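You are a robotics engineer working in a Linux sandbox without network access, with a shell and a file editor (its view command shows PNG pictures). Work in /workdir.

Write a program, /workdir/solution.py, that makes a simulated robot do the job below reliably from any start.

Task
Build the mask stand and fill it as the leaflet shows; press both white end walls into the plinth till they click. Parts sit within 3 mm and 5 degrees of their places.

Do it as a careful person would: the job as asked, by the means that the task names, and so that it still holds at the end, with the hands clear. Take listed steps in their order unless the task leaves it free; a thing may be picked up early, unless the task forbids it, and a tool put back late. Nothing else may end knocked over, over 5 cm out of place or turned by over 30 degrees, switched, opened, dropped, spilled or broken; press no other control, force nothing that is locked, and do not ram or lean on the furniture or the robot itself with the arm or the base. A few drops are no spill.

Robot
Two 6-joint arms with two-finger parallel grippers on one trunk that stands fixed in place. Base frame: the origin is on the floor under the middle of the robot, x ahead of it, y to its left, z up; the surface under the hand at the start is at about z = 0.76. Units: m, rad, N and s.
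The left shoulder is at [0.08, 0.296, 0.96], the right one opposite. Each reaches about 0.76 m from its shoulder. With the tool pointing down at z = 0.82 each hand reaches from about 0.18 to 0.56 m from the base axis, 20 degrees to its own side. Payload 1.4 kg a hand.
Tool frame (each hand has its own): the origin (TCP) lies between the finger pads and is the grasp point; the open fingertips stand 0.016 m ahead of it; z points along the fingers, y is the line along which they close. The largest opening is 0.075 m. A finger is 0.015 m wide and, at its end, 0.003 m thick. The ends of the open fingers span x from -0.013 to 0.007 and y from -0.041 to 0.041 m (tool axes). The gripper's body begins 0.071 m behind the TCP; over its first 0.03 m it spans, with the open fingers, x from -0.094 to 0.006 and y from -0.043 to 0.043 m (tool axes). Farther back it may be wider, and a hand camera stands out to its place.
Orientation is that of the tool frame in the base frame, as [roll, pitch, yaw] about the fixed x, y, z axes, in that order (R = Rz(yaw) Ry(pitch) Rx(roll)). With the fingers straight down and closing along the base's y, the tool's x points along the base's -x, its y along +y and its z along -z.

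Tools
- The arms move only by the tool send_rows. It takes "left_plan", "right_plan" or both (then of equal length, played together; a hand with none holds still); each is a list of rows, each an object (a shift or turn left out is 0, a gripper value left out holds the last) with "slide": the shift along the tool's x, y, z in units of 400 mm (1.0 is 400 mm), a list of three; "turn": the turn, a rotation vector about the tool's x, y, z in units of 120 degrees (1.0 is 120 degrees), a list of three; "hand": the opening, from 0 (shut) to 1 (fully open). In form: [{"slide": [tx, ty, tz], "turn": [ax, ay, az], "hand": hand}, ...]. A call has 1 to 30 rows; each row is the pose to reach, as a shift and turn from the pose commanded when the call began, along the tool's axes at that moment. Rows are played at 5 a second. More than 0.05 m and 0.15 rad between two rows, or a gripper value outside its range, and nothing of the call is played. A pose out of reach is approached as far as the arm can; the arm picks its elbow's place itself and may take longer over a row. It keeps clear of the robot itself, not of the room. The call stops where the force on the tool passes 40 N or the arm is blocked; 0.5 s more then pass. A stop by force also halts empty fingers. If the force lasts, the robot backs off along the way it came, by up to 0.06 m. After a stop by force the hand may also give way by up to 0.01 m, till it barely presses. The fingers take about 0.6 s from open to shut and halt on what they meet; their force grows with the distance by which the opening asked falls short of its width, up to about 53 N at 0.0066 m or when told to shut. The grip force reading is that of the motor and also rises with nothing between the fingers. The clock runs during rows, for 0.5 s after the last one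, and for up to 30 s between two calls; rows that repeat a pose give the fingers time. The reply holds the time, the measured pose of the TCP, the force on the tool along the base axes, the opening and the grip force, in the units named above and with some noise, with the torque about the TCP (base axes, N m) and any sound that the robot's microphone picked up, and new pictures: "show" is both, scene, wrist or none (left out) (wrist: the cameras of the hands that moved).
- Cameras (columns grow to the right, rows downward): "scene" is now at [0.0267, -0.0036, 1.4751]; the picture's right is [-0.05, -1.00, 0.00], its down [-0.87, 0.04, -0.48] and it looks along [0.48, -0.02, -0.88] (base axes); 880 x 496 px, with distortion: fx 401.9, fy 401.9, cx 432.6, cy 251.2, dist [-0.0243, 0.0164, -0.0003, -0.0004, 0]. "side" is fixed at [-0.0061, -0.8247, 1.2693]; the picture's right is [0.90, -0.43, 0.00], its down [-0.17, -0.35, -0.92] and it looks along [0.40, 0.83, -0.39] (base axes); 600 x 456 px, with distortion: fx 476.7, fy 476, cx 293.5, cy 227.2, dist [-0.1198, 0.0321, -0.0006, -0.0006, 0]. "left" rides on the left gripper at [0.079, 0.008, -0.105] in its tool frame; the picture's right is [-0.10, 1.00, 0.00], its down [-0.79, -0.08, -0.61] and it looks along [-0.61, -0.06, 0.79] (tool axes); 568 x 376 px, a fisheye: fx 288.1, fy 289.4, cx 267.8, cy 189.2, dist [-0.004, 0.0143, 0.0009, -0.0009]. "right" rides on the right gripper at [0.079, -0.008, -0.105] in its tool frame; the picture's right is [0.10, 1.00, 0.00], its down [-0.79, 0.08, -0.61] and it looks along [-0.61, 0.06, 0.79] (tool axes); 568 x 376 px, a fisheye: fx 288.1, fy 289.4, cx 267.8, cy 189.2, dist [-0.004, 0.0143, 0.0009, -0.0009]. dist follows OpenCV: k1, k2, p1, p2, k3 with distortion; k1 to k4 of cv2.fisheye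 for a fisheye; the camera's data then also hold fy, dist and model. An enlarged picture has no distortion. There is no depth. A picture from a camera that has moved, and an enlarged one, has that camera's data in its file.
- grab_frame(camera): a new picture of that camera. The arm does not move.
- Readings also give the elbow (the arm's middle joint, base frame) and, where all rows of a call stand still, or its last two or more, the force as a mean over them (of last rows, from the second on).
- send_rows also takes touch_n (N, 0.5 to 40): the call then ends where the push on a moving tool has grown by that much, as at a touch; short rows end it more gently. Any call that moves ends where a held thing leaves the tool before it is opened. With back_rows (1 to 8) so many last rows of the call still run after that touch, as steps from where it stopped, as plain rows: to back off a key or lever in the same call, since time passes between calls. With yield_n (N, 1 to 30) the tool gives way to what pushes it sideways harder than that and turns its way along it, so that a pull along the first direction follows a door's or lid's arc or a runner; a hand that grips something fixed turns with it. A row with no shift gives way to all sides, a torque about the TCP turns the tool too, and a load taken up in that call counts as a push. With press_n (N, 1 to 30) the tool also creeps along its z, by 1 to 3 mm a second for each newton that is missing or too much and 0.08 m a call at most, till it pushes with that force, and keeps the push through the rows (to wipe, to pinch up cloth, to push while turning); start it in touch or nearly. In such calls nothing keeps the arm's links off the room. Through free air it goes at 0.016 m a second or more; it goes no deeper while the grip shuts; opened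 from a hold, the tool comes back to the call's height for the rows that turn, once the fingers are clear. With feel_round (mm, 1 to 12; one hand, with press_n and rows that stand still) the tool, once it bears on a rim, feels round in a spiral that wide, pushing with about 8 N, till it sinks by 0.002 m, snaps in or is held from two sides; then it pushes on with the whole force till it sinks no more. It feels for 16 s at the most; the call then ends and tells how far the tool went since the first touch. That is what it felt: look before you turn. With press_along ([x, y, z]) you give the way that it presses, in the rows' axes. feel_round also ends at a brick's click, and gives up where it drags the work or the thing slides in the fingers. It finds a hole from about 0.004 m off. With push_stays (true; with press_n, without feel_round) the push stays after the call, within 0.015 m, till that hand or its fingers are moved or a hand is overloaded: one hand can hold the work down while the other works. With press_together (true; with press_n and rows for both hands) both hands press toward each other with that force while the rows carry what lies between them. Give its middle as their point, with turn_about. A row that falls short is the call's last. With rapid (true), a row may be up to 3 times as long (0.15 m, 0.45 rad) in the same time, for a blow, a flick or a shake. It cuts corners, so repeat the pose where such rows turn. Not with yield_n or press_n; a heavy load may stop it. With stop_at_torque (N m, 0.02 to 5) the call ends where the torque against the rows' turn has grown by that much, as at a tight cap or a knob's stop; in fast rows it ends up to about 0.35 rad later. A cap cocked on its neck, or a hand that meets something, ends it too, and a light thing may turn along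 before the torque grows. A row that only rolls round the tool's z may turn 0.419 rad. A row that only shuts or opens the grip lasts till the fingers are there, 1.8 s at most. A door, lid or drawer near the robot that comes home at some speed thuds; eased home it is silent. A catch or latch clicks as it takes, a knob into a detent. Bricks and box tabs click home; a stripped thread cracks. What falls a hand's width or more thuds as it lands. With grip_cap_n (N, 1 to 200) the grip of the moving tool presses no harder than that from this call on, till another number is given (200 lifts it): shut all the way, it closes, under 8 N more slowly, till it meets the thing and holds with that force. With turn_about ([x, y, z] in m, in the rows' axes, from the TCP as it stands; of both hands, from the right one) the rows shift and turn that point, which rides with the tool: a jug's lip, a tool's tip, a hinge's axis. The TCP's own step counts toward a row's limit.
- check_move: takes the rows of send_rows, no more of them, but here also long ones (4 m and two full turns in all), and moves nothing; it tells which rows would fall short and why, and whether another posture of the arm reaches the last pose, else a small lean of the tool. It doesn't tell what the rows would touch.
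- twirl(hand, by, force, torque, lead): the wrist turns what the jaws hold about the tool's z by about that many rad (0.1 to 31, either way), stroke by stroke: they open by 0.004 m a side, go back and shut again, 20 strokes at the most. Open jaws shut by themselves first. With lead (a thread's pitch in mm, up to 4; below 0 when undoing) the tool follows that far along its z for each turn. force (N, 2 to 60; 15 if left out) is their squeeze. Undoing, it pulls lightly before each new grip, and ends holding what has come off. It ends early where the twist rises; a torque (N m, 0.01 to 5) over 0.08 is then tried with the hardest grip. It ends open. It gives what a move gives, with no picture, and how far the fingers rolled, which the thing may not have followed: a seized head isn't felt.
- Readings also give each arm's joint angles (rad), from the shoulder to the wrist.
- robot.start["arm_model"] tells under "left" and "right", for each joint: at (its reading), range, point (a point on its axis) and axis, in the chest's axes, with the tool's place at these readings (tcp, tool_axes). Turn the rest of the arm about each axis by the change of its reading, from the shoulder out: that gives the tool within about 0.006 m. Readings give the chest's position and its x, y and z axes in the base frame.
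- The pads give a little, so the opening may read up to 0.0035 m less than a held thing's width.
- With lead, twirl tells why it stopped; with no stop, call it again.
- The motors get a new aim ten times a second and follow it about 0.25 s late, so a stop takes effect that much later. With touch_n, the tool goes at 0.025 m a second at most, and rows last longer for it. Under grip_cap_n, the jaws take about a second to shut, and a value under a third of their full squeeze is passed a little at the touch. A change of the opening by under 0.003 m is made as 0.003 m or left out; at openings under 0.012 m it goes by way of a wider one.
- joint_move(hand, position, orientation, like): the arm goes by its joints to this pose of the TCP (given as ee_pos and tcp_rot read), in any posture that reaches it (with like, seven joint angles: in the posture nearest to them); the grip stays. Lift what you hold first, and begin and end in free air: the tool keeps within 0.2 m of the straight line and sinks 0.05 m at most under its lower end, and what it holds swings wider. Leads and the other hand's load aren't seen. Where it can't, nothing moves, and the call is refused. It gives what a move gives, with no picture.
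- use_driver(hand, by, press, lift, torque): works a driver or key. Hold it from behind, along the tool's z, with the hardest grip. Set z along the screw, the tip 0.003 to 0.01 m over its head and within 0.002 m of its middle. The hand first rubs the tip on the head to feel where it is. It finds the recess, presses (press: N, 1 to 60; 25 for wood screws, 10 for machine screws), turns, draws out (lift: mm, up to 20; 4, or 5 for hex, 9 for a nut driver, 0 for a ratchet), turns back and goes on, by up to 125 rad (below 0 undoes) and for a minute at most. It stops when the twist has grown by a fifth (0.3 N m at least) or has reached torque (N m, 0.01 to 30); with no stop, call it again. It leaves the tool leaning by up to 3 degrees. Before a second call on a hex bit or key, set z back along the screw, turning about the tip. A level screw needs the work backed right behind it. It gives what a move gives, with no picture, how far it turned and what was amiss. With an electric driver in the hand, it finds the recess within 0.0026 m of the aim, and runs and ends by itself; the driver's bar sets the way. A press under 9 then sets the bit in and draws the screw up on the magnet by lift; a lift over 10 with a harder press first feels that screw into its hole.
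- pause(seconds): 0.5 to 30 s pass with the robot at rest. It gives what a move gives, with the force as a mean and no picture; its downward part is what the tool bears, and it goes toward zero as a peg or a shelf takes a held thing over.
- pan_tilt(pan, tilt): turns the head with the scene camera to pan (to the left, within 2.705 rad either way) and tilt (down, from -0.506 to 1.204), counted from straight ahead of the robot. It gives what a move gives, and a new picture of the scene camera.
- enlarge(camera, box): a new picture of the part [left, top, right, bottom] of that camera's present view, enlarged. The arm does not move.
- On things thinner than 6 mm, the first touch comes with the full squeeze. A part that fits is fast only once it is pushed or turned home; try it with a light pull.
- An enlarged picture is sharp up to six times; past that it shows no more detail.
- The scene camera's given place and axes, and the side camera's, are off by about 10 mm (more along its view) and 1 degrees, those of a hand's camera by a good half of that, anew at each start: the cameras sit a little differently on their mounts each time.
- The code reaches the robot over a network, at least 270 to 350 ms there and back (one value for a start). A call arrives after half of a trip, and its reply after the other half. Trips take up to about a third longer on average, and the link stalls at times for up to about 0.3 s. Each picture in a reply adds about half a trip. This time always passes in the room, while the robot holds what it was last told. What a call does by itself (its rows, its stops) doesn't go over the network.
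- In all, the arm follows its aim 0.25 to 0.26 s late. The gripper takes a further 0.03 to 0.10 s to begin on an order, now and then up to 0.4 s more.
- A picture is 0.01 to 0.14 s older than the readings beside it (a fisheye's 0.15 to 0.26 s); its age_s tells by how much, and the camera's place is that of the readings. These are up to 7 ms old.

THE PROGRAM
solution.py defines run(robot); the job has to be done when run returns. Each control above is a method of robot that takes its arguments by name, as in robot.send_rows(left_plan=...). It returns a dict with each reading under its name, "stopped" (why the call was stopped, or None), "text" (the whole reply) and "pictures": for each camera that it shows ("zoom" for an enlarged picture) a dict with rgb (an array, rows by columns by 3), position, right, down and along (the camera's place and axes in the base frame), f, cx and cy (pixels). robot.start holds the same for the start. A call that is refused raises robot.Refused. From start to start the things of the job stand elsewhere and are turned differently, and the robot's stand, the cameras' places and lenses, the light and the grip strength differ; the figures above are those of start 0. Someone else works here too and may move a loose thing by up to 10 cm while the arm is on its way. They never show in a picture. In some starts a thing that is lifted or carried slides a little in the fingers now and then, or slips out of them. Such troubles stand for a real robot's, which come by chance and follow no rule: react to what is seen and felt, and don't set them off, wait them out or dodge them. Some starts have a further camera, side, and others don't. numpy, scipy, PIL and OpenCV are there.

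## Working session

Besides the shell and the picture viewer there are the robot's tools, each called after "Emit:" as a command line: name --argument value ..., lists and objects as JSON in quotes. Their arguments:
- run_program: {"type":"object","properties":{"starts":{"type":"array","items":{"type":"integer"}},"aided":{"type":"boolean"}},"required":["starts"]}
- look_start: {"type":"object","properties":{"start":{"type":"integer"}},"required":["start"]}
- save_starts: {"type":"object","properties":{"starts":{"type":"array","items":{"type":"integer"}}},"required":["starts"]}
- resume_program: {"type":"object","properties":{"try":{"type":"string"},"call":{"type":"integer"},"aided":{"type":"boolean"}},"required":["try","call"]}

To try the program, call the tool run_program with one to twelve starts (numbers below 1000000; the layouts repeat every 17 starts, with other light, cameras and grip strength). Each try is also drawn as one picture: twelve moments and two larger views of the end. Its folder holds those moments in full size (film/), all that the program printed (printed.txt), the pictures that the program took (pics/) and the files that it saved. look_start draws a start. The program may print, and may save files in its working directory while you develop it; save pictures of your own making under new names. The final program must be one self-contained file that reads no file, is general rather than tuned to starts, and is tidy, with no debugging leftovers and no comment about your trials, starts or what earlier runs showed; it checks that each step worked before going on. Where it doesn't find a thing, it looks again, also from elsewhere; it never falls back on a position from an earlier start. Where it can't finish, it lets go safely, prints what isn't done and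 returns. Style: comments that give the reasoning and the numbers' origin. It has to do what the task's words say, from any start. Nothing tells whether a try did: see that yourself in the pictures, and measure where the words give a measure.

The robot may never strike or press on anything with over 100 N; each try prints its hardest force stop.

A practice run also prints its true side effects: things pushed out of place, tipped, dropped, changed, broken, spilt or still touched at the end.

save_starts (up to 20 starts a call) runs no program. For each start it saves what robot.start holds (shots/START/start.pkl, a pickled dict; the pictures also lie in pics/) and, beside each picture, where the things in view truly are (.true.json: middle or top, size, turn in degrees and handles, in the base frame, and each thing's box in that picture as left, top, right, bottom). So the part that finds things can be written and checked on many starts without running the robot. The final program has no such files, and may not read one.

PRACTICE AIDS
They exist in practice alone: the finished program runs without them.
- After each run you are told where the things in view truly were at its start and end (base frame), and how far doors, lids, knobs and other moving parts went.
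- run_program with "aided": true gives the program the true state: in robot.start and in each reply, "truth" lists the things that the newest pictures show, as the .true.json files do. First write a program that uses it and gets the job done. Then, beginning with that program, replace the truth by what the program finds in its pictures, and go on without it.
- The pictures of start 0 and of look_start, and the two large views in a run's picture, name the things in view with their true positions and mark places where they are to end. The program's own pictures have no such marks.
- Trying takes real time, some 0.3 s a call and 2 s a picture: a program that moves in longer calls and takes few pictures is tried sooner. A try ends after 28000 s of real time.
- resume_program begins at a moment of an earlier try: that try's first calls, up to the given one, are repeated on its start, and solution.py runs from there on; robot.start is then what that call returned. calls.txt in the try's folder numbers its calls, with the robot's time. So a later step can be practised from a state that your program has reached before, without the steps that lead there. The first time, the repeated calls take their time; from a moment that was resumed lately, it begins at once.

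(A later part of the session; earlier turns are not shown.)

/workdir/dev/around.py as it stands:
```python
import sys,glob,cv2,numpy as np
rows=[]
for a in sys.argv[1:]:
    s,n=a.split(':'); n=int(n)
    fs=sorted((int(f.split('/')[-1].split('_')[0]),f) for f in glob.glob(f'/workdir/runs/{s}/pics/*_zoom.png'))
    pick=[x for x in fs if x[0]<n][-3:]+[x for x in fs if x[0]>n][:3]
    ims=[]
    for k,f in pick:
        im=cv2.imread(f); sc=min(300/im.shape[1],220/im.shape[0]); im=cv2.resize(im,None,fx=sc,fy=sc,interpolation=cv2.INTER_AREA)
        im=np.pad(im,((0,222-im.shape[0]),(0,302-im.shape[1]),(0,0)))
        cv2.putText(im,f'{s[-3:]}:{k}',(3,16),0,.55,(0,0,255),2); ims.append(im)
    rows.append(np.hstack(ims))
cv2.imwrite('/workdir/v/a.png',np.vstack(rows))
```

View /workdir/v/a.png

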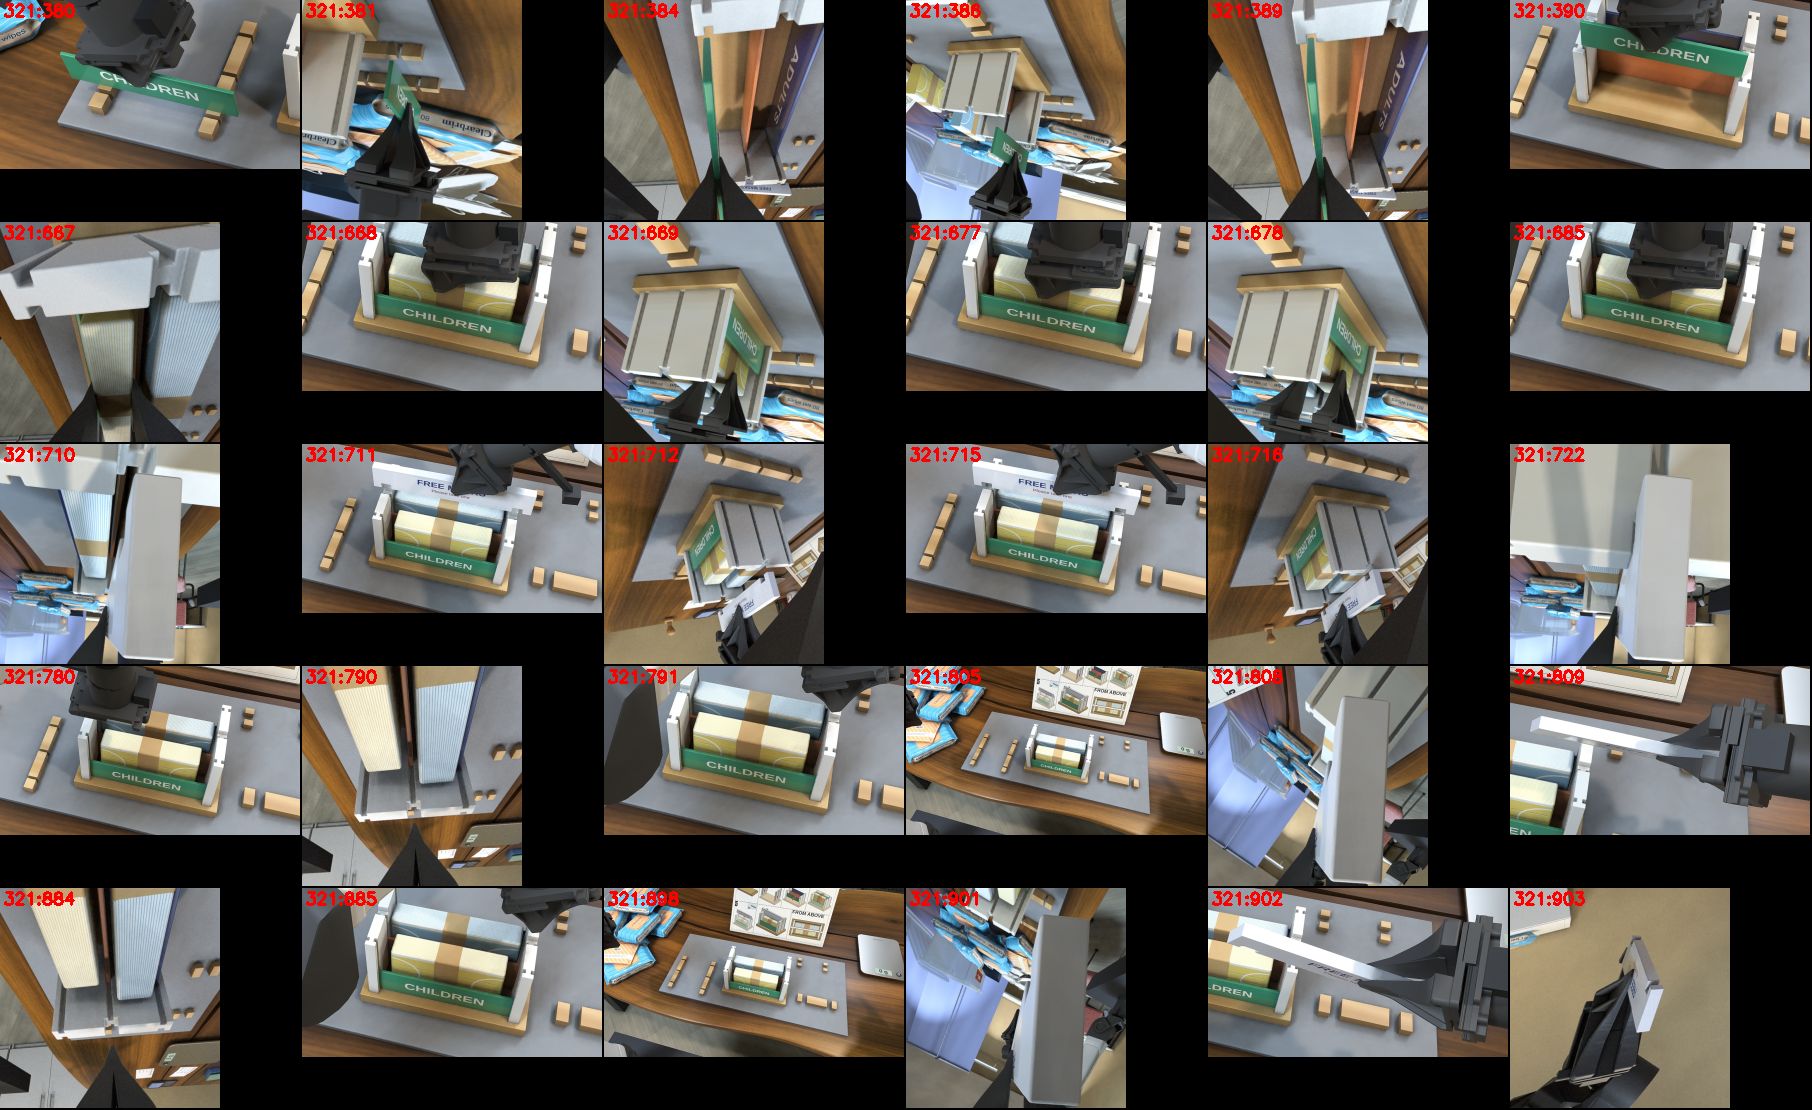

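Emit:
run_program --starts '[324,325,326,327,328,329,330,331,332,333,334,335]' --aided false

```text
start 324: the program ran to its end; ended at 1366 s after 564 calls; force stops 0; side effects: none; picture: runs/074_start324/film.png
truly, at the start (base frame, m): green panel middle [0.3, 0.217, 0.794], turned -90.0 degrees; orange panel middle [0.355, 0.217, 0.8], turned -90.0 degrees; blue panel middle [0.41, 0.217, 0.806], turned -90.0 degrees; yellow mask bundle middle [0.477, 0.263, 0.813], turned -106.0 degrees; blue mask bundle middle [0.546, 0.246, 0.817], turned 93.0 degrees; header rail middle [0.526, -0.02, 0.793], turned -120.0 degrees; grooved end wall middle [0.355, -0.21, 0.836], turned -90.0 degrees; grooved end wall middle [0.355, -0.295, 0.836], turned -90.0 degrees; travel wipe sachet middle [0.353, 0.538, 0.815], turned -78.0 degrees; mask stand plinth middle [0.375, -0.03, 0.782], turned -90.0 degrees; wet wipe pack middle [0.334, 0.488, 0.785], turned -40.0 degrees; grey parts board middle [0.415, -0.02, 0.773], turned -90.0 degrees; travel wipe sachet middle [0.283, 0.666, 0.766], turned -126.0 degrees; wet wipe pack middle [0.414, 0.559, 0.785], turned -37.0 degrees; travel wipe sachet middle [0.303, 0.697, 0.778], turned -114.0 degrees; wet wipe pack middle [0.502, 0.509, 0.836], turned -7.0 degrees
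truly, at the end (base frame, m): green panel middle [0.328, -0.03, 0.816], turned -90.0 degrees; orange panel middle [0.374, -0.029, 0.822], turned -90.0 degrees; blue panel middle [0.422, -0.029, 0.828], turned -90.0 degrees; yellow mask bundle middle [0.35, -0.029, 0.835], turned 89.0 degrees; blue mask bundle middle [0.399, -0.029, 0.839], turned -90.0 degrees; header rail middle [0.374, -0.03, 0.911], turned -90.0 degrees; grooved end wall middle [0.375, 0.068, 0.844], turned -90.0 degrees; grooved end wall middle [0.374, -0.128, 0.844], turned -90.0 degrees; travel wipe sachet middle [0.353, 0.538, 0.815], turned -78.0 degrees; wet wipe pack middle [0.334, 0.488, 0.785], turned -40.0 degrees; wet wipe pack middle [0.502, 0.509, 0.836], turned -7.0 degrees; wet wipe pack middle [0.414, 0.559, 0.785], turned -37.0 degrees; wet wipe pack middle [0.592, 0.565, 0.876], turned -87.0 degrees; wet wipe pack middle [0.497, 0.648, 0.834], turned -165.0 degrees; wet wipe pack middle [0.464, 0.656, 0.785], turned -33.0 degrees; kitchen scale tare button middle [0.554, -0.555, 0.779], slid to -0.0 (shut 0.0, open 0.002)
truly, parts that move: kitchen scale tare button slides from 0 (shut) to 2 (open) mm: -0 at the start, -0 to -0 on the way, -0 at the end

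start 325: the program ran to its end; ended at 1449 s after 577 calls; force stops 0; side effects: none; picture: runs/074_start325/film.png
truly, at the start (base frame, m): green panel middle [0.35, 0.267, 0.794], turned -90.0 degrees; orange panel middle [0.405, 0.267, 0.8], turned -90.0 degrees; blue panel middle [0.46, 0.267, 0.806], turned -90.0 degrees; yellow mask bundle middle [0.617, 0.044, 0.813], turned 60.0 degrees; blue mask bundle middle [0.603, 0.323, 0.817], turned -112.0 degrees; header rail middle [0.509, -0.284, 0.793], turned -179.0 degrees; grooved end wall middle [0.405, -0.16, 0.836], turned -90.0 degrees; grooved end wall middle [0.405, -0.245, 0.836], turned -90.0 degrees; mask stand plinth middle [0.425, 0.02, 0.782], turned -90.0 degrees; grey parts board middle [0.465, 0.03, 0.773], turned -90.0 degrees; wet wipe pack middle [0.384, 0.538, 0.785], turned -40.0 degrees; travel wipe sachet middle [0.403, 0.588, 0.815], turned -78.0 degrees; kitchen scale tare button middle [0.604, -0.505, 0.779], slid to -0.0 (shut 0.0, open 0.002); wet wipe pack middle [0.552, 0.559, 0.836], turned -7.0 degrees; wet wipe pack middle [0.464, 0.609, 0.785], turned -37.0 degrees; packing card middle [0.55, -0.66, 0.76], turned -86.0 degrees
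truly, at the end (base frame, m): green panel middle [0.377, 0.02, 0.816], turned -90.0 degrees; orange panel middle [0.425, 0.02, 0.822], turned -90.0 degrees; blue panel middle [0.472, 0.02, 0.828], turned -90.0 degrees; yellow mask bundle middle [0.4, 0.02, 0.835], turned 90.0 degrees; blue mask bundle middle [0.447, 0.021, 0.839], turned 90.0 degrees; header rail middle [0.424, 0.02, 0.911], turned -90.0 degrees; grooved end wall middle [0.425, 0.118, 0.844], turned -90.0 degrees; grooved end wall middle [0.424, -0.078, 0.844], turned -90.0 degrees; travel wipe sachet middle [0.403, 0.588, 0.815], turned -78.0 degrees; wet wipe pack middle [0.384, 0.538, 0.785], turned -40.0 degrees; wet wipe pack middle [0.552, 0.559, 0.836], turned -7.0 degrees; wet wipe pack middle [0.464, 0.609, 0.785], turned -37.0 degrees; travel wipe sachet middle [0.333, 0.716, 0.766], turned -126.0 degrees; kitchen scale tare button middle [0.604, -0.505, 0.779], slid to -0.0 (shut 0.0, open 0.002); wet wipe pack middle [0.547, 0.698, 0.834], turned -165.0 degrees; wet wipe pack middle [0.642, 0.615, 0.876], turned -87.0 degrees
truly, parts that move: kitchen scale tare button slides from 0 (shut) to 2 (open) mm: -0 at the start, -0 to -0 on the way, -0 at the end

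start 326: the program ran to its end; ended at 1774 s after 724 calls; force stops 0; side effects: none; picture: runs/074_start326/film.png
truly, at the start (base frame, m): green panel middle [0.3, 0.267, 0.794], turned -90.0 degrees; orange panel middle [0.355, 0.267, 0.8], turned -90.0 degrees; blue panel middle [0.41, 0.267, 0.806], turned -90.0 degrees; yellow mask bundle middle [0.495, 0.056, 0.813], turned 75.0 degrees; blue mask bundle middle [0.558, 0.324, 0.817], turned -98.0 degrees; header rail middle [0.606, -0.063, 0.766], turned 85.0 degrees; grooved end wall middle [0.355, -0.16, 0.836], turned -90.0 degrees; grooved end wall middle [0.355, -0.245, 0.836], turned -90.0 degrees; wet wipe pack middle [0.334, 0.538, 0.785], turned -40.0 degrees; kitchen scale tare button middle [0.554, -0.505, 0.779], slid to -0.0 (shut 0.0, open 0.002); mask stand plinth middle [0.375, 0.02, 0.782], turned -90.0 degrees; travel wipe sachet middle [0.353, 0.588, 0.815], turned -78.0 degrees; grey parts board middle [0.415, 0.03, 0.773], turned -90.0 degrees; wet wipe pack middle [0.502, 0.559, 0.836], turned -7.0 degrees; kitchen scale middle [0.64, -0.45, 0.769], turned -90.0 degrees; packing card middle [0.5, -0.66, 0.76], turned -86.0 degrees
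truly, at the end (base frame, m): green panel middle [0.327, 0.019, 0.816], turned -90.0 degrees; orange panel middle [0.374, 0.019, 0.822], turned -90.0 degrees; blue panel middle [0.422, 0.019, 0.828], turned -90.0 degrees; yellow mask bundle middle [0.351, 0.019, 0.835], turned 90.0 degrees; blue mask bundle middle [0.398, 0.019, 0.839], turned 90.0 degrees; header rail middle [0.374, 0.019, 0.911], turned 90.0 degrees; grooved end wall middle [0.374, 0.117, 0.844], turned -90.0 degrees; grooved end wall middle [0.374, -0.079, 0.844], turned -90.0 degrees; travel wipe sachet middle [0.353, 0.588, 0.815], turned -78.0 degrees; wet wipe pack middle [0.334, 0.538, 0.785], turned -40.0 degrees; wet wipe pack middle [0.502, 0.559, 0.836], turned -7.0 degrees; wet wipe pack middle [0.414, 0.609, 0.785], turned -37.0 degrees; wet wipe pack middle [0.592, 0.615, 0.876], turned -87.0 degrees; kitchen scale tare button middle [0.554, -0.505, 0.779], slid to -0.0 (shut 0.0, open 0.002); wet wipe pack middle [0.497, 0.698, 0.834], turned -165.0 degrees; wet wipe pack middle [0.608, 0.512, 0.785], turned -4.0 degrees
truly, parts that move: kitchen scale tare button slides from 0 (shut) to 2 (open) mm: -0 at the start, -0 to -0 on the way, -0 at the end

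start 327: the program ran to its end; ended at 1817 s after 719 calls; force stops 0; side effects: none; picture: runs/074_start327/film.png
truly, at the start (base frame, m): green panel middle [0.4, 0.267, 0.794], turned -90.0 degrees; orange panel middle [0.455, 0.267, 0.8], turned -90.0 degrees; blue panel middle [0.51, 0.267, 0.806], turned -90.0 degrees; yellow mask bundle middle [0.573, 0.265, 0.813], turned -90.0 degrees; blue mask bundle middle [0.653, 0.167, 0.817], turned 68.0 degrees; header rail middle [0.361, -0.144, 0.793], turned 91.0 degrees; grooved end wall middle [0.455, -0.16, 0.836], turned -90.0 degrees; grooved end wall middle [0.455, -0.245, 0.836], turned -90.0 degrees; mask stand plinth middle [0.475, 0.02, 0.782], turned -90.0 degrees; grey parts board middle [0.515, 0.03, 0.773], turned -90.0 degrees; kitchen scale tare button middle [0.654, -0.505, 0.779], slid to -0.0 (shut 0.0, open 0.002)
truly, at the end (base frame, m): green panel middle [0.421, 0.017, 0.816], turned -89.0 degrees; orange panel middle [0.468, 0.018, 0.822], turned -89.0 degrees; blue panel middle [0.516, 0.018, 0.828], turned -89.0 degrees; yellow mask bundle middle [0.445, 0.018, 0.835], turned -90.0 degrees; blue mask bundle middle [0.491, 0.017, 0.839], turned -90.0 degrees; header rail middle [0.468, 0.017, 0.911], turned 91.0 degrees; grooved end wall middle [0.467, 0.116, 0.844], turned -89.0 degrees; grooved end wall middle [0.469, -0.08, 0.844], turned -89.0 degrees; travel wipe sachet middle [0.453, 0.588, 0.815], turned -78.0 degrees; wet wipe pack middle [0.434, 0.538, 0.785], turned -40.0 degrees; wet wipe pack middle [0.514, 0.609, 0.785], turned -37.0 degrees; wet wipe pack middle [0.602, 0.559, 0.836], turned -7.0 degrees; travel wipe sachet middle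 [0.383, 0.716, 0.766], turned -126.0 degrees; travel wipe sachet middle [0.403, 0.747, 0.778], turned -114.0 degrees; wet wipe pack middle [0.597, 0.698, 0.834], turned -165.0 degrees; kitchen scale tare button middle [0.654, -0.505, 0.779], slid to -0.0 (shut 0.0, open 0.002)
truly, parts that move: kitchen scale tare button slides from 0 (shut) to 2 (open) mm: -0 at the start, -0 to -0 on the way, -0 at the end

start 328: the program ran to its end; ended at 1627 s after 646 calls; force stops 0; side effects: none; picture: runs/074_start328/film.png
truly, at the start (base frame, m): green panel middle [0.3, 0.217, 0.794], turned -90.0 degrees; orange panel middle [0.355, 0.217, 0.8], turned -90.0 degrees; blue panel middle [0.41, 0.217, 0.806], turned -90.0 degrees; yellow mask bundle middle [0.473, 0.215, 0.813], turned -90.0 degrees; blue mask bundle middle [0.62, 0.171, 0.782], turned -102.0 degrees; header rail middle [0.52, -0.23, 0.793], turned -90.0 degrees; grooved end wall middle [0.355, -0.21, 0.836], turned -90.0 degrees; grooved end wall middle [0.355, -0.295, 0.836], turned -90.0 degrees; mask stand plinth middle [0.375, -0.03, 0.782], turned -90.0 degrees; grey parts board middle [0.415, -0.02, 0.773], turned -90.0 degrees; wet wipe pack middle [0.334, 0.488, 0.785], turned -40.0 degrees; travel wipe sachet middle [0.353, 0.538, 0.815], turned -78.0 degrees; wet wipe pack middle [0.502, 0.509, 0.836], turned -7.0 degrees; wet wipe pack middle [0.414, 0.559, 0.785], turned -37.0 degrees; wet wipe pack middle [0.608, 0.462, 0.785], turned -4.0 degrees
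truly, at the end (base frame, m): green panel middle [0.328, -0.03, 0.816], turned -90.0 degrees; orange panel middle [0.374, -0.03, 0.822], turned -90.0 degrees; blue panel middle [0.421, -0.03, 0.828], turned -90.0 degrees; yellow mask bundle middle [0.35, -0.03, 0.835], turned -91.0 degrees; blue mask bundle middle [0.398, -0.03, 0.839], turned 89.0 degrees; header rail middle [0.374, -0.03, 0.911], turned -90.0 degrees; grooved end wall middle [0.375, 0.068, 0.844], turned -90.0 degrees; grooved end wall middle [0.374, -0.128, 0.844], turned -90.0 degrees; travel wipe sachet middle [0.353, 0.538, 0.815], turned -78.0 degrees; wet wipe pack middle [0.334, 0.488, 0.785], turned -40.0 degrees; wet wipe pack middle [0.502, 0.509, 0.836], turned -7.0 degrees; wet wipe pack middle [0.414, 0.559, 0.785], turned -37.0 degrees; wet wipe pack middle [0.592, 0.565, 0.876], turned -88.0 degrees; wet wipe pack middle [0.497, 0.648, 0.834], turned -165.0 degrees; wet wipe pack middle [0.464, 0.656, 0.785], turned -33.0 degrees; travel wipe sachet middle [0.283, 0.666, 0.766], turned -126.0 degrees
truly, parts that move: kitchen scale tare button slides from 0 (shut) to 2 (open) mm: -0 at the start, -0 to -0 on the way, -0 at the end

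start 329: the program ran to its end; ended at 1686 s after 681 calls; force stops 0; side effects: none; picture: runs/074_start329/film.png
truly, at the start (base frame, m): green panel middle [0.35, 0.217, 0.794], turned -90.0 degrees; orange panel middle [0.405, 0.217, 0.8], turned -90.0 degrees; blue panel middle [0.46, 0.217, 0.806], turned -90.0 degrees; yellow mask bundle middle [0.527, 0.175, 0.813], turned 85.0 degrees; blue mask bundle middle [0.587, 0.215, 0.817], turned -90.0 degrees; header rail middle [0.553, -0.051, 0.793], turned -86.0 degrees; grooved end wall middle [0.405, -0.21, 0.836], turned -90.0 degrees; grooved end wall middle [0.405, -0.295, 0.836], turned -90.0 degrees; mask stand plinth middle [0.425, -0.03, 0.782], turned -90.0 degrees; grey parts board middle [0.465, -0.02, 0.773], turned -90.0 degrees; wet wipe pack middle [0.384, 0.488, 0.785], turned -40.0 degrees; travel wipe sachet middle [0.403, 0.538, 0.815], turned -78.0 degrees; wet wipe pack middle [0.552, 0.509, 0.836], turned -7.0 degrees; wet wipe pack middle [0.464, 0.559, 0.785], turned -37.0 degrees
truly, at the end (base frame, m): green panel middle [0.375, -0.029, 0.816], turned -90.0 degrees; orange panel middle [0.423, -0.029, 0.822], turned -90.0 degrees; blue panel middle [0.47, -0.03, 0.828], turned -90.0 degrees; yellow mask bundle middle [0.398, -0.029, 0.835], turned 90.0 degrees; blue mask bundle middle [0.447, -0.029, 0.839], turned -90.0 degrees; header rail middle [0.423, -0.029, 0.911], turned -90.0 degrees; grooved end wall middle [0.423, 0.069, 0.844], turned -90.0 degrees; grooved end wall middle [0.423, -0.127, 0.844], turned -90.0 degrees; travel wipe sachet middle [0.403, 0.538, 0.815], turned -78.0 degrees; wet wipe pack middle [0.384, 0.488, 0.785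], turned -40.0 degrees; wet wipe pack middle [0.552, 0.509, 0.836], turned -7.0 degrees; wet wipe pack middle [0.464, 0.559, 0.785], turned -37.0 degrees; wet wipe pack middle [0.547, 0.648, 0.834], turned -165.0 degrees; travel wipe sachet middle [0.333, 0.666, 0.766], turned -126.0 degrees; wet wipe pack middle [0.642, 0.565, 0.876], turned -88.0 degrees; travel wipe sachet middle [0.353, 0.697, 0.778], turned -114.0 degrees
truly, parts that move: kitchen scale tare button slides from 0 (shut) to 2 (open) mm: -0 at the start, -0 to -0 on the way, -0 at the end

start 330: the program ran to its end; ended at 1215 s after 496 calls; force stops 0; side effects: none; picture: runs/074_start330/film.png
truly, at the start (base frame, m): green panel middle [0.25, 0.218, 0.794], turned -90.0 degrees; orange panel middle [0.305, 0.218, 0.8], turned -90.0 degrees; blue panel middle [0.36, 0.217, 0.806], turned -90.0 degrees; yellow mask bundle middle [0.468, -0.076, 0.813], turned -137.0 degrees; blue mask bundle middle [0.503, 0.2, 0.817], turned 50.0 degrees; header rail middle [0.36, -0.337, 0.793], turned 177.0 degrees; grooved end wall middle [0.305, -0.21, 0.836], turned -90.0 degrees; grooved end wall middle [0.333, -0.294, 0.836], turned -89.0 degrees; mask stand plinth middle [0.325, -0.03, 0.782], turned -90.0 degrees; grey parts board middle [0.365, -0.02, 0.773], turned -90.0 degrees; wet wipe pack middle [0.284, 0.488, 0.785], turned -40.0 degrees; mask stand leaflet middle [0.697, -0.082, 0.893], turned -91.0 degrees
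truly, at the end (base frame, m): green panel middle [0.278, -0.031, 0.816], turned -90.0 degrees; orange panel middle [0.325, -0.031, 0.822], turned -90.0 degrees; blue panel middle [0.372, -0.031, 0.828], turned -90.0 degrees; yellow mask bundle middle [0.301, -0.031, 0.835], turned -90.0 degrees; blue mask bundle middle [0.348, -0.031, 0.839], turned -90.0 degrees; header rail middle [0.325, -0.031, 0.911], turned -90.0 degrees; grooved end wall middle [0.325, 0.068, 0.844], turned -90.0 degrees; grooved end wall middle [0.324, -0.129, 0.844], turned -90.0 degrees; wet wipe pack middle [0.452, 0.509, 0.836], turned -7.0 degrees; travel wipe sachet middle [0.303, 0.538, 0.815], turned -78.0 degrees; wet wipe pack middle [0.284, 0.488, 0.785], turned -40.0 degrees; wet wipe pack middle [0.542, 0.565, 0.876], turned -88.0 degrees; wet wipe pack middle [0.364, 0.559, 0.785], turned -37.0 degrees; wet wipe pack middle [0.447, 0.648, 0.834], turned -165.0 degrees; kitchen scale tare button middle [0.504, -0.555, 0.779], slid to -0.0 (shut 0.0, open 0.002); wet wipe pack middle [0.414, 0.656, 0.785], turned -33.0 degrees
truly, parts that move: kitchen scale tare button slides from 0 (shut) to 2 (open) mm: -0 at the start, -0 to -0 on the way, -0 at the end

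start 331: the program ran to its end; ended at 1427 s after 573 calls; force stops 0; side effects: none; picture: runs/074_start331/film.png
truly, at the start (base frame, m): green panel middle [0.35, 0.167, 0.794], turned -90.0 degrees; orange panel middle [0.405, 0.167, 0.8], turned -90.0 degrees; blue panel middle [0.46, 0.167, 0.806], turned -90.0 degrees; yellow mask bundle middle [0.54, 0.211, 0.813], turned -91.0 degrees; blue mask bundle middle [0.609, 0.068, 0.817], turned -106.0 degrees; header rail middle [0.653, -0.268, 0.766], turned 87.0 degrees; grooved end wall middle [0.405, -0.26, 0.836], turned -90.0 degrees; grooved end wall middle [0.405, -0.345, 0.836], turned -90.0 degrees; travel wipe sachet middle [0.403, 0.488, 0.815], turned -78.0 degrees; wet wipe pack middle [0.384, 0.438, 0.785], turned -40.0 degrees; travel wipe sachet middle [0.333, 0.616, 0.766], turned -126.0 degrees; wet wipe pack middle [0.464, 0.509, 0.785], turned -37.0 degrees; travel wipe sachet middle [0.353, 0.647, 0.778], turned -114.0 degrees; wet wipe pack middle [0.552, 0.459, 0.836], turned -7.0 degrees; wet wipe pack middle [0.547, 0.598, 0.834], turned -165.0 degrees; wet wipe pack middle [0.514, 0.606, 0.785], turned -33.0 degrees
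truly, at the end (base frame, m): green panel middle [0.378, -0.08, 0.816], turned -90.0 degrees; orange panel middle [0.424, -0.08, 0.822], turned -90.0 degrees; blue panel middle [0.472, -0.08, 0.828], turned -90.0 degrees; yellow mask bundle middle [0.401, -0.081, 0.835], turned -90.0 degrees; blue mask bundle middle [0.448, -0.08, 0.839], turned -90.0 degrees; header rail middle [0.425, -0.08, 0.911], turned 90.0 degrees; grooved end wall middle [0.425, 0.018, 0.844], turned -90.0 degrees; grooved end wall middle [0.424, -0.178, 0.844], turned -90.0 degrees; travel wipe sachet middle [0.403, 0.488, 0.815], turned -78.0 degrees; wet wipe pack middle [0.384, 0.438, 0.785], turned -40.0 degrees; wet wipe pack middle [0.464, 0.509, 0.785], turned -37.0 degrees; wet wipe pack middle [0.552, 0.459, 0.836], turned -7.0 degrees; travel wipe sachet middle [0.333, 0.616, 0.766], turned -126.0 degrees; travel wipe sachet middle [0.353, 0.647, 0.778], turned -114.0 degrees; wet wipe pack middle [0.547, 0.598, 0.834], turned -165.0 degrees; wet wipe pack middle [0.514, 0.606, 0.785], turned -33.0 degrees
truly, parts that move: kitchen scale tare button slides from 0 (shut) to 2 (open) mm: -0 at the start, -0 to -0 on the way, -0 at the end

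start 332: the program ran to its end; ended at 1677 s after 684 calls; force stops 0; side effects: none; picture: runs/074_start332/film.png
truly, at the start (base frame, m): green panel middle [0.35, 0.117, 0.794], turned -90.0 degrees; orange panel middle [0.405, 0.117, 0.8], turned -90.0 degrees; blue panel middle [0.46, 0.117, 0.806], turned -90.0 degrees; yellow mask bundle middle [0.603, -0.12, 0.813], turned 92.0 degrees; blue mask bundle middle [0.612, 0.089, 0.817], turned 71.0 degrees; header rail middle [0.541, -0.28, 0.793], turned -94.0 degrees; grooved end wall middle [0.405, -0.31, 0.836], turned -90.0 degrees; grooved end wall middle [0.405, -0.395, 0.836], turned -90.0 degrees; travel wipe sachet middle [0.403, 0.438, 0.815], turned -78.0 degrees; mask stand plinth middle [0.425, -0.13, 0.782], turned -90.0 degrees; wet wipe pack middle [0.384, 0.388, 0.785], turned -40.0 degrees; travel wipe sachet middle [0.333, 0.566, 0.766], turned -126.0 degrees; grey parts board middle [0.465, -0.12, 0.773], turned -90.0 degrees; travel wipe sachet middle [0.353, 0.597, 0.778], turned -114.0 degrees; wet wipe pack middle [0.464, 0.459, 0.785], turned -37.0 degrees; wet wipe pack middle [0.552, 0.409, 0.836], turned -7.0 degrees
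truly, at the end (base frame, m): green panel middle [0.377, -0.131, 0.816], turned -90.0 degrees; orange panel middle [0.424, -0.13, 0.822], turned -89.0 degrees; blue panel middle [0.471, -0.13, 0.828], turned -90.0 degrees; yellow mask bundle middle [0.401, -0.131, 0.835], turned 91.0 degrees; blue mask bundle middle [0.447, -0.13, 0.839], turned 90.0 degrees; header rail middle [0.424, -0.131, 0.911], turned -90.0 degrees; grooved end wall middle [0.423, -0.033, 0.844], turned -90.0 degrees; grooved end wall middle [0.424, -0.229, 0.844], turned -90.0 degrees; travel wipe sachet middle [0.403, 0.438, 0.815], turned -78.0 degrees; wet wipe pack middle [0.384, 0.388, 0.785], turned -40.0 degrees; wet wipe pack middle [0.464, 0.459, 0.785], turned -37.0 degrees; wet wipe pack middle [0.552, 0.409, 0.836], turned -7.0 degrees; travel wipe sachet middle [0.333, 0.566, 0.766], turned -126.0 degrees; travel wipe sachet middle [0.353, 0.597, 0.778], turned -114.0 degrees; wet wipe pack middle [0.547, 0.548, 0.834], turned -165.0 degrees; wet wipe pack middle [0.514, 0.556, 0.785], turned -33.0 degrees
truly, parts that move: kitchen scale tare button slides from 0 (shut) to 2 (open) mm: -0 at the start, -0 to -0 on the way, -0 at the end

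start 333: the program ran to its end; ended at 1372 s after 549 calls; force stops 0; side effects: none; picture: runs/074_start333/film.png
truly, at the start (base frame, m): green panel middle [0.35, 0.167, 0.794], turned -90.0 degrees; orange panel middle [0.405, 0.167, 0.8], turned -90.0 degrees; blue panel middle [0.46, 0.167, 0.806], turned -90.0 degrees; yellow mask bundle middle [0.523, 0.165, 0.813], turned -90.0 degrees; blue mask bundle middle [0.611, 0.063, 0.817], turned 93.0 degrees; header rail middle [0.325, -0.274, 0.793], turned -92.0 degrees; grooved end wall middle [0.405, -0.26, 0.836], turned -90.0 degrees; grooved end wall middle [0.405, -0.345, 0.836], turned -90.0 degrees; travel wipe sachet middle [0.403, 0.488, 0.815], turned -78.0 degrees; wet wipe pack middle [0.384, 0.438, 0.785], turned -40.0 degrees; mask stand plinth middle [0.425, -0.08, 0.782], turned -90.0 degrees; grey parts board middle [0.465, -0.07, 0.773], turned -90.0 degrees; travel wipe sachet middle [0.333, 0.616, 0.766], turned -126.0 degrees; wet wipe pack middle [0.464, 0.509, 0.785], turned -37.0 degrees; travel wipe sachet middle [0.353, 0.647, 0.778], turned -114.0 degrees; wet wipe pack middle [0.552, 0.459, 0.836], turned -7.0 degrees
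truly, at the end (base frame, m): green panel middle [0.377, -0.081, 0.816], turned -90.0 degrees; orange panel middle [0.424, -0.081, 0.822], turned -90.0 degrees; blue panel middle [0.471, -0.08, 0.828], turned -90.0 degrees; yellow mask bundle middle [0.4, -0.08, 0.835], turned -90.0 degrees; blue mask bundle middle [0.448, -0.08, 0.839], turned 90.0 degrees; header rail middle [0.424, -0.08, 0.911], turned 90.0 degrees; grooved end wall middle [0.423, 0.018, 0.844], turned -90.0 degrees; grooved end wall middle [0.424, -0.178, 0.844], turned -90.0 degrees; travel wipe sachet middle [0.403, 0.488, 0.815], turned -78.0 degrees; wet wipe pack middle [0.384, 0.438, 0.785], turned -40.0 degrees; wet wipe pack middle [0.464, 0.509, 0.785], turned -37.0 degrees; wet wipe pack middle [0.552, 0.459, 0.836], turned -7.0 degrees; travel wipe sachet middle [0.333, 0.616, 0.766], turned -126.0 degrees; travel wipe sachet middle [0.353, 0.647, 0.778], turned -114.0 degrees; wet wipe pack middle [0.547, 0.598, 0.834], turned -165.0 degrees; wet wipe pack middle [0.514, 0.606, 0.785], turned -33.0 degrees
truly, parts that move: kitchen scale tare button slides from 0 (shut) to 2 (open) mm: -0 at the start, -0 to -0 on the way, -0 at the end

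start 334: the program ran to its end; ended at 2090 s after 828 calls; force stops 0; side effects: none; picture: runs/074_start334/film.png
truly, at the start (base frame, m): green panel middle [0.4, 0.167, 0.794], turned -90.0 degrees; orange panel middle [0.455, 0.167, 0.8], turned -90.0 degrees; blue panel middle [0.51, 0.167, 0.806], turned -90.0 degrees; yellow mask bundle middle [0.576, 0.219, 0.813], turned 97.0 degrees; blue mask bundle middle [0.637, 0.165, 0.817], turned -90.0 degrees; header rail middle [0.697, -0.185, 0.773], turned 106.0 degrees; grooved end wall middle [0.455, -0.26, 0.836], turned -90.0 degrees; grooved end wall middle [0.455, -0.345, 0.836], turned -90.0 degrees; travel wipe sachet middle [0.453, 0.488, 0.815], turned -78.0 degrees; mask stand plinth middle [0.475, -0.08, 0.782], turned -90.0 degrees; wet wipe pack middle [0.434, 0.438, 0.785], turned -40.0 degrees; travel wipe sachet middle [0.383, 0.616, 0.766], turned -126.0 degrees; grey parts board middle [0.515, -0.07, 0.773], turned -90.0 degrees; travel wipe sachet middle [0.403, 0.647, 0.778], turned -114.0 degrees; wet wipe pack middle [0.514, 0.509, 0.785], turned -37.0 degrees; wet wipe pack middle [0.602, 0.459, 0.836], turned -7.0 degrees
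truly, at the end (base frame, m): green panel middle [0.427, -0.08, 0.816], turned -90.0 degrees; orange panel middle [0.474, -0.079, 0.822], turned -90.0 degrees; blue panel middle [0.521, -0.079, 0.828], turned -90.0 degrees; yellow mask bundle middle [0.451, -0.08, 0.835], turned 90.0 degrees; blue mask bundle middle [0.498, -0.08, 0.839], turned -89.0 degrees; header rail middle [0.474, -0.08, 0.911], turned 90.0 degrees; grooved end wall middle [0.473, 0.019, 0.844], turned -90.0 degrees; grooved end wall middle [0.474, -0.178, 0.844], turned -90.0 degrees; travel wipe sachet middle [0.453, 0.488, 0.815], turned -78.0 degrees; wet wipe pack middle [0.434, 0.438, 0.785], turned -40.0 degrees; travel wipe sachet middle [0.383, 0.616, 0.766], turned -126.0 degrees; wet wipe pack middle [0.514, 0.509, 0.785], turned -37.0 degrees; travel wipe sachet middle [0.403, 0.647, 0.778], turned -114.0 degrees; wet wipe pack middle [0.602, 0.459, 0.836], turned -7.0 degrees; wet wipe pack middle [0.597, 0.598, 0.834], turned -165.0 degrees; wet wipe pack middle [0.564, 0.606, 0.785], turned -33.0 degrees
truly, parts that move: kitchen scale tare button slides from 0 (shut) to 2 (open) mm: -0 at the start, -0 to -0 on the way, -0 at the end

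start 335: the program ran to its end; ended at 1881 s after 765 calls; force stops 0; side effects: none; picture: runs/074_start335/film.png
truly, at the start (base frame, m): green panel middle [0.3, 0.218, 0.794], turned -90.0 degrees; orange panel middle [0.355, 0.218, 0.8], turned -90.0 degrees; blue panel middle [0.41, 0.218, 0.806], turned -90.0 degrees; yellow mask bundle middle [0.612, 0.022, 0.784], turned -91.0 degrees; blue mask bundle middle [0.499, 0.218, 0.817], turned -111.0 degrees; header rail middle [0.607, -0.22, 0.766], turned 85.0 degrees; grooved end wall middle [0.355, -0.21, 0.836], turned -90.0 degrees; grooved end wall middle [0.355, -0.295, 0.836], turned -90.0 degrees; mask stand plinth middle [0.375, -0.03, 0.782], turned -90.0 degrees; grey parts board middle [0.415, -0.02, 0.773], turned -90.0 degrees; wet wipe pack middle [0.334, 0.488, 0.785], turned -40.0 degrees; travel wipe sachet middle [0.353, 0.538, 0.815], turned -78.0 degrees; wet wipe pack middle [0.502, 0.509, 0.836], turned -7.0 degrees; wet wipe pack middle [0.414, 0.559, 0.785], turned -37.0 degrees; wet wipe pack middle [0.608, 0.462, 0.785], turned -4.0 degrees; wet wipe pack middle [0.592, 0.565, 0.876], turned -88.0 degrees
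truly, at the end (base frame, m): green panel middle [0.327, -0.031, 0.816], turned -90.0 degrees; orange panel middle [0.374, -0.03, 0.822], turned -90.0 degrees; blue panel middle [0.42, -0.03, 0.828], turned -90.0 degrees; yellow mask bundle middle [0.35, -0.03, 0.835], turned -90.0 degrees; blue mask bundle middle [0.396, -0.03, 0.839], turned 90.0 degrees; header rail middle [0.373, -0.03, 0.911], turned -90.0 degrees; grooved end wall middle [0.374, 0.068, 0.844], turned -90.0 degrees; grooved end wall middle [0.373, -0.128, 0.844], turned -90.0 degrees; travel wipe sachet middle [0.353, 0.538, 0.815], turned -78.0 degrees; wet wipe pack middle [0.334, 0.488, 0.785], turned -40.0 degrees; wet wipe pack middle [0.502, 0.509, 0.836], turned -7.0 degrees; wet wipe pack middle [0.414, 0.559, 0.785], turned -37.0 degrees; wet wipe pack middle [0.497, 0.648, 0.834], turned -165.0 degrees; wet wipe pack middle [0.592, 0.565, 0.876], turned -88.0 degrees; wet wipe pack middle [0.464, 0.656, 0.785], turned -33.0 degrees; travel wipe sachet middle [0.283, 0.666, 0.766], turned -126.0 degrees
truly, parts that move: kitchen scale tare button slides from 0 (shut) to 2 (open) mm: -0 at the start, -0 to -0 on the way, -0 at the end
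```

```bash
cd /workdir; cmp solution.py dev/single_v4.py && echo same; cat runs/074_*/printed.txt | wc -c; python3 - <<'E'
import glob
for d in sorted(glob.glob('runs/074_*')):
    L=[l.split() for l in open(d+'/calls.txt')]
    out=[]
    for i,l in enumerate(L):
        if l[3]=='pause':
            for j in range(i+1,min(i+5,len(L))):
                if L[j][3]=='enlarge': break
                if L[j][3]=='pause' and float(L[j][1])-float(l[1])<9: out.append((int(l[0]),l[1])); break
    print(d,out,'joint_move at',[l[0] for l in L if l[3]=='joint_move'][2:])
E
ls runs/074_start327/film; cat start0/pics/000_scene.json | head -c 600
```

```text
same
0
runs/074_start324 [] joint_move at []
runs/074_start325 [(493, '1221.2')] joint_move at []
runs/074_start326 [(217, '577.6'), (456, '1094.5'), (575, '1363.9'), (586, '1404.6'), (597, '1439.4'), (618, '1510.4')] joint_move at []
runs/074_start327 [] joint_move at ['295', '419']
runs/074_start328 [(191, '542.5')] joint_move at ['192']
runs/074_start329 [] joint_move at ['405']
runs/074_start330 [] joint_move at []
runs/074_start331 [(470, '1160.4')] joint_move at ['312']
runs/074_start332 [] joint_move at ['259']
runs/074_start333 [(373, '949.0'), (374, '951.0')] joint_move at []
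runs/074_start334 [(289, '792.2')] joint_move at ['443', '491', '809']
runs/074_start335 [(145, '426.2')] joint_move at ['481']
00_0s.png
01_74s.png
02_126s.png
03_197s.png
04_277s.png
05_399s.png
06_622s.png
07_861s.png
08_1132s.png
09_1327s.png
10_1561s.png
11_1817s.png
{"position": [0.0267, -0.0036, 1.4751], "right": [-0.0489, -0.9988, 0.0], "down": [-0.8741, 0.0428, -0.4839], "along": [0.4834, -0.0237, -0.8751], "f": 401.9, "cx": 432.6, "cy": 251.2, "fy": 401.9, "dist": [-0.0243, 0.0164, -0.0003, -0.0004, 0], "model": "radial", "age_s": 0.04}
```

View /workdir/runs/074_start327/film.png

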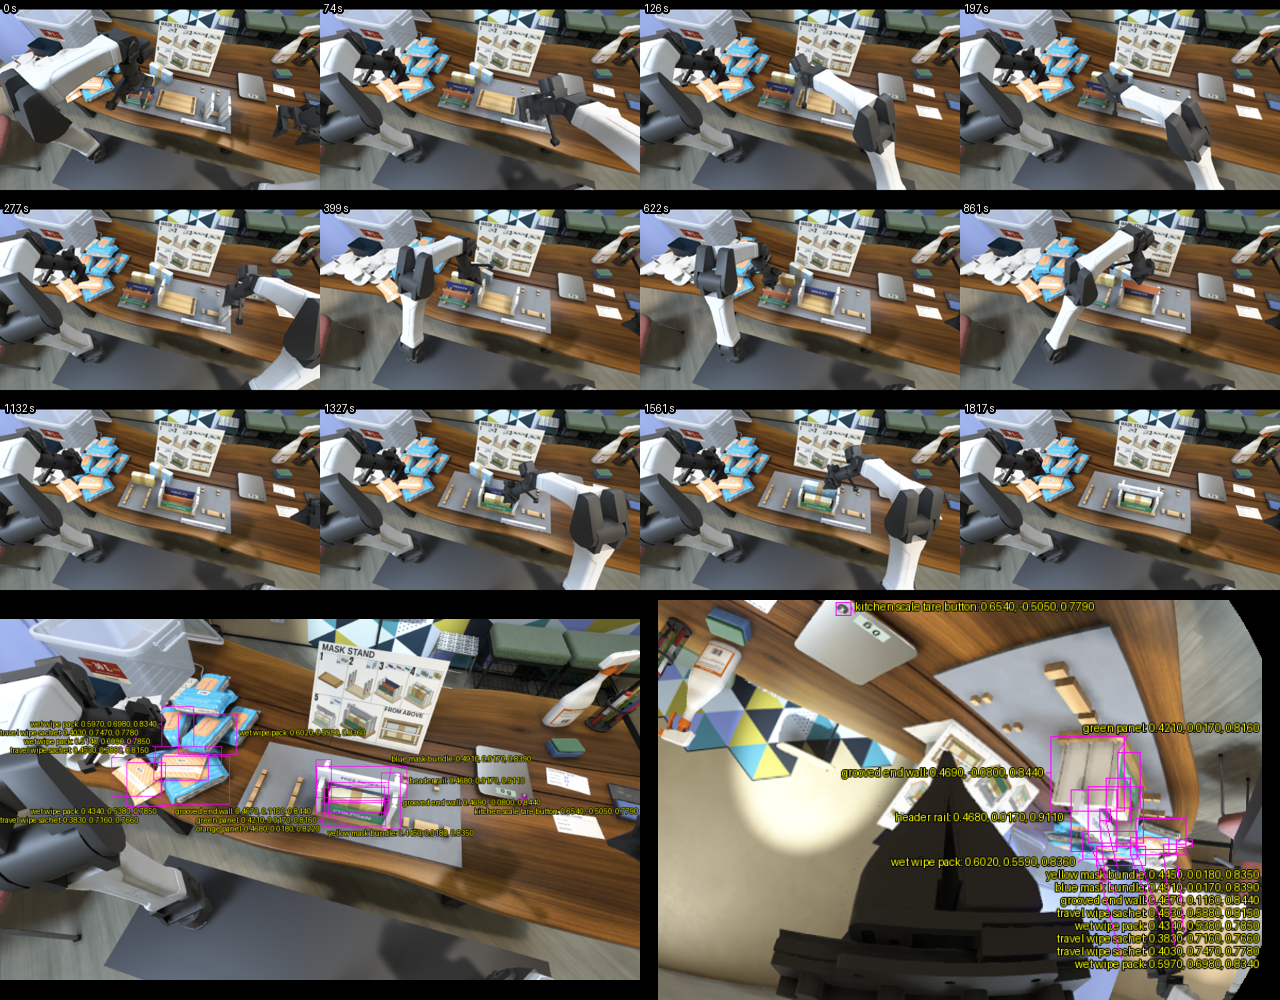

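```bash
cd /workdir; python3 dev/around.py 074_start326:217 074_start326:456 074_start326:575 074_start326:597 074_start326:618 074_start328:191; cp v/a.png v/b.png; python3 dev/around.py 074_start325:493 074_start331:470 074_start333:373 074_start334:289 074_start335:145
```

```text
(no output)
```

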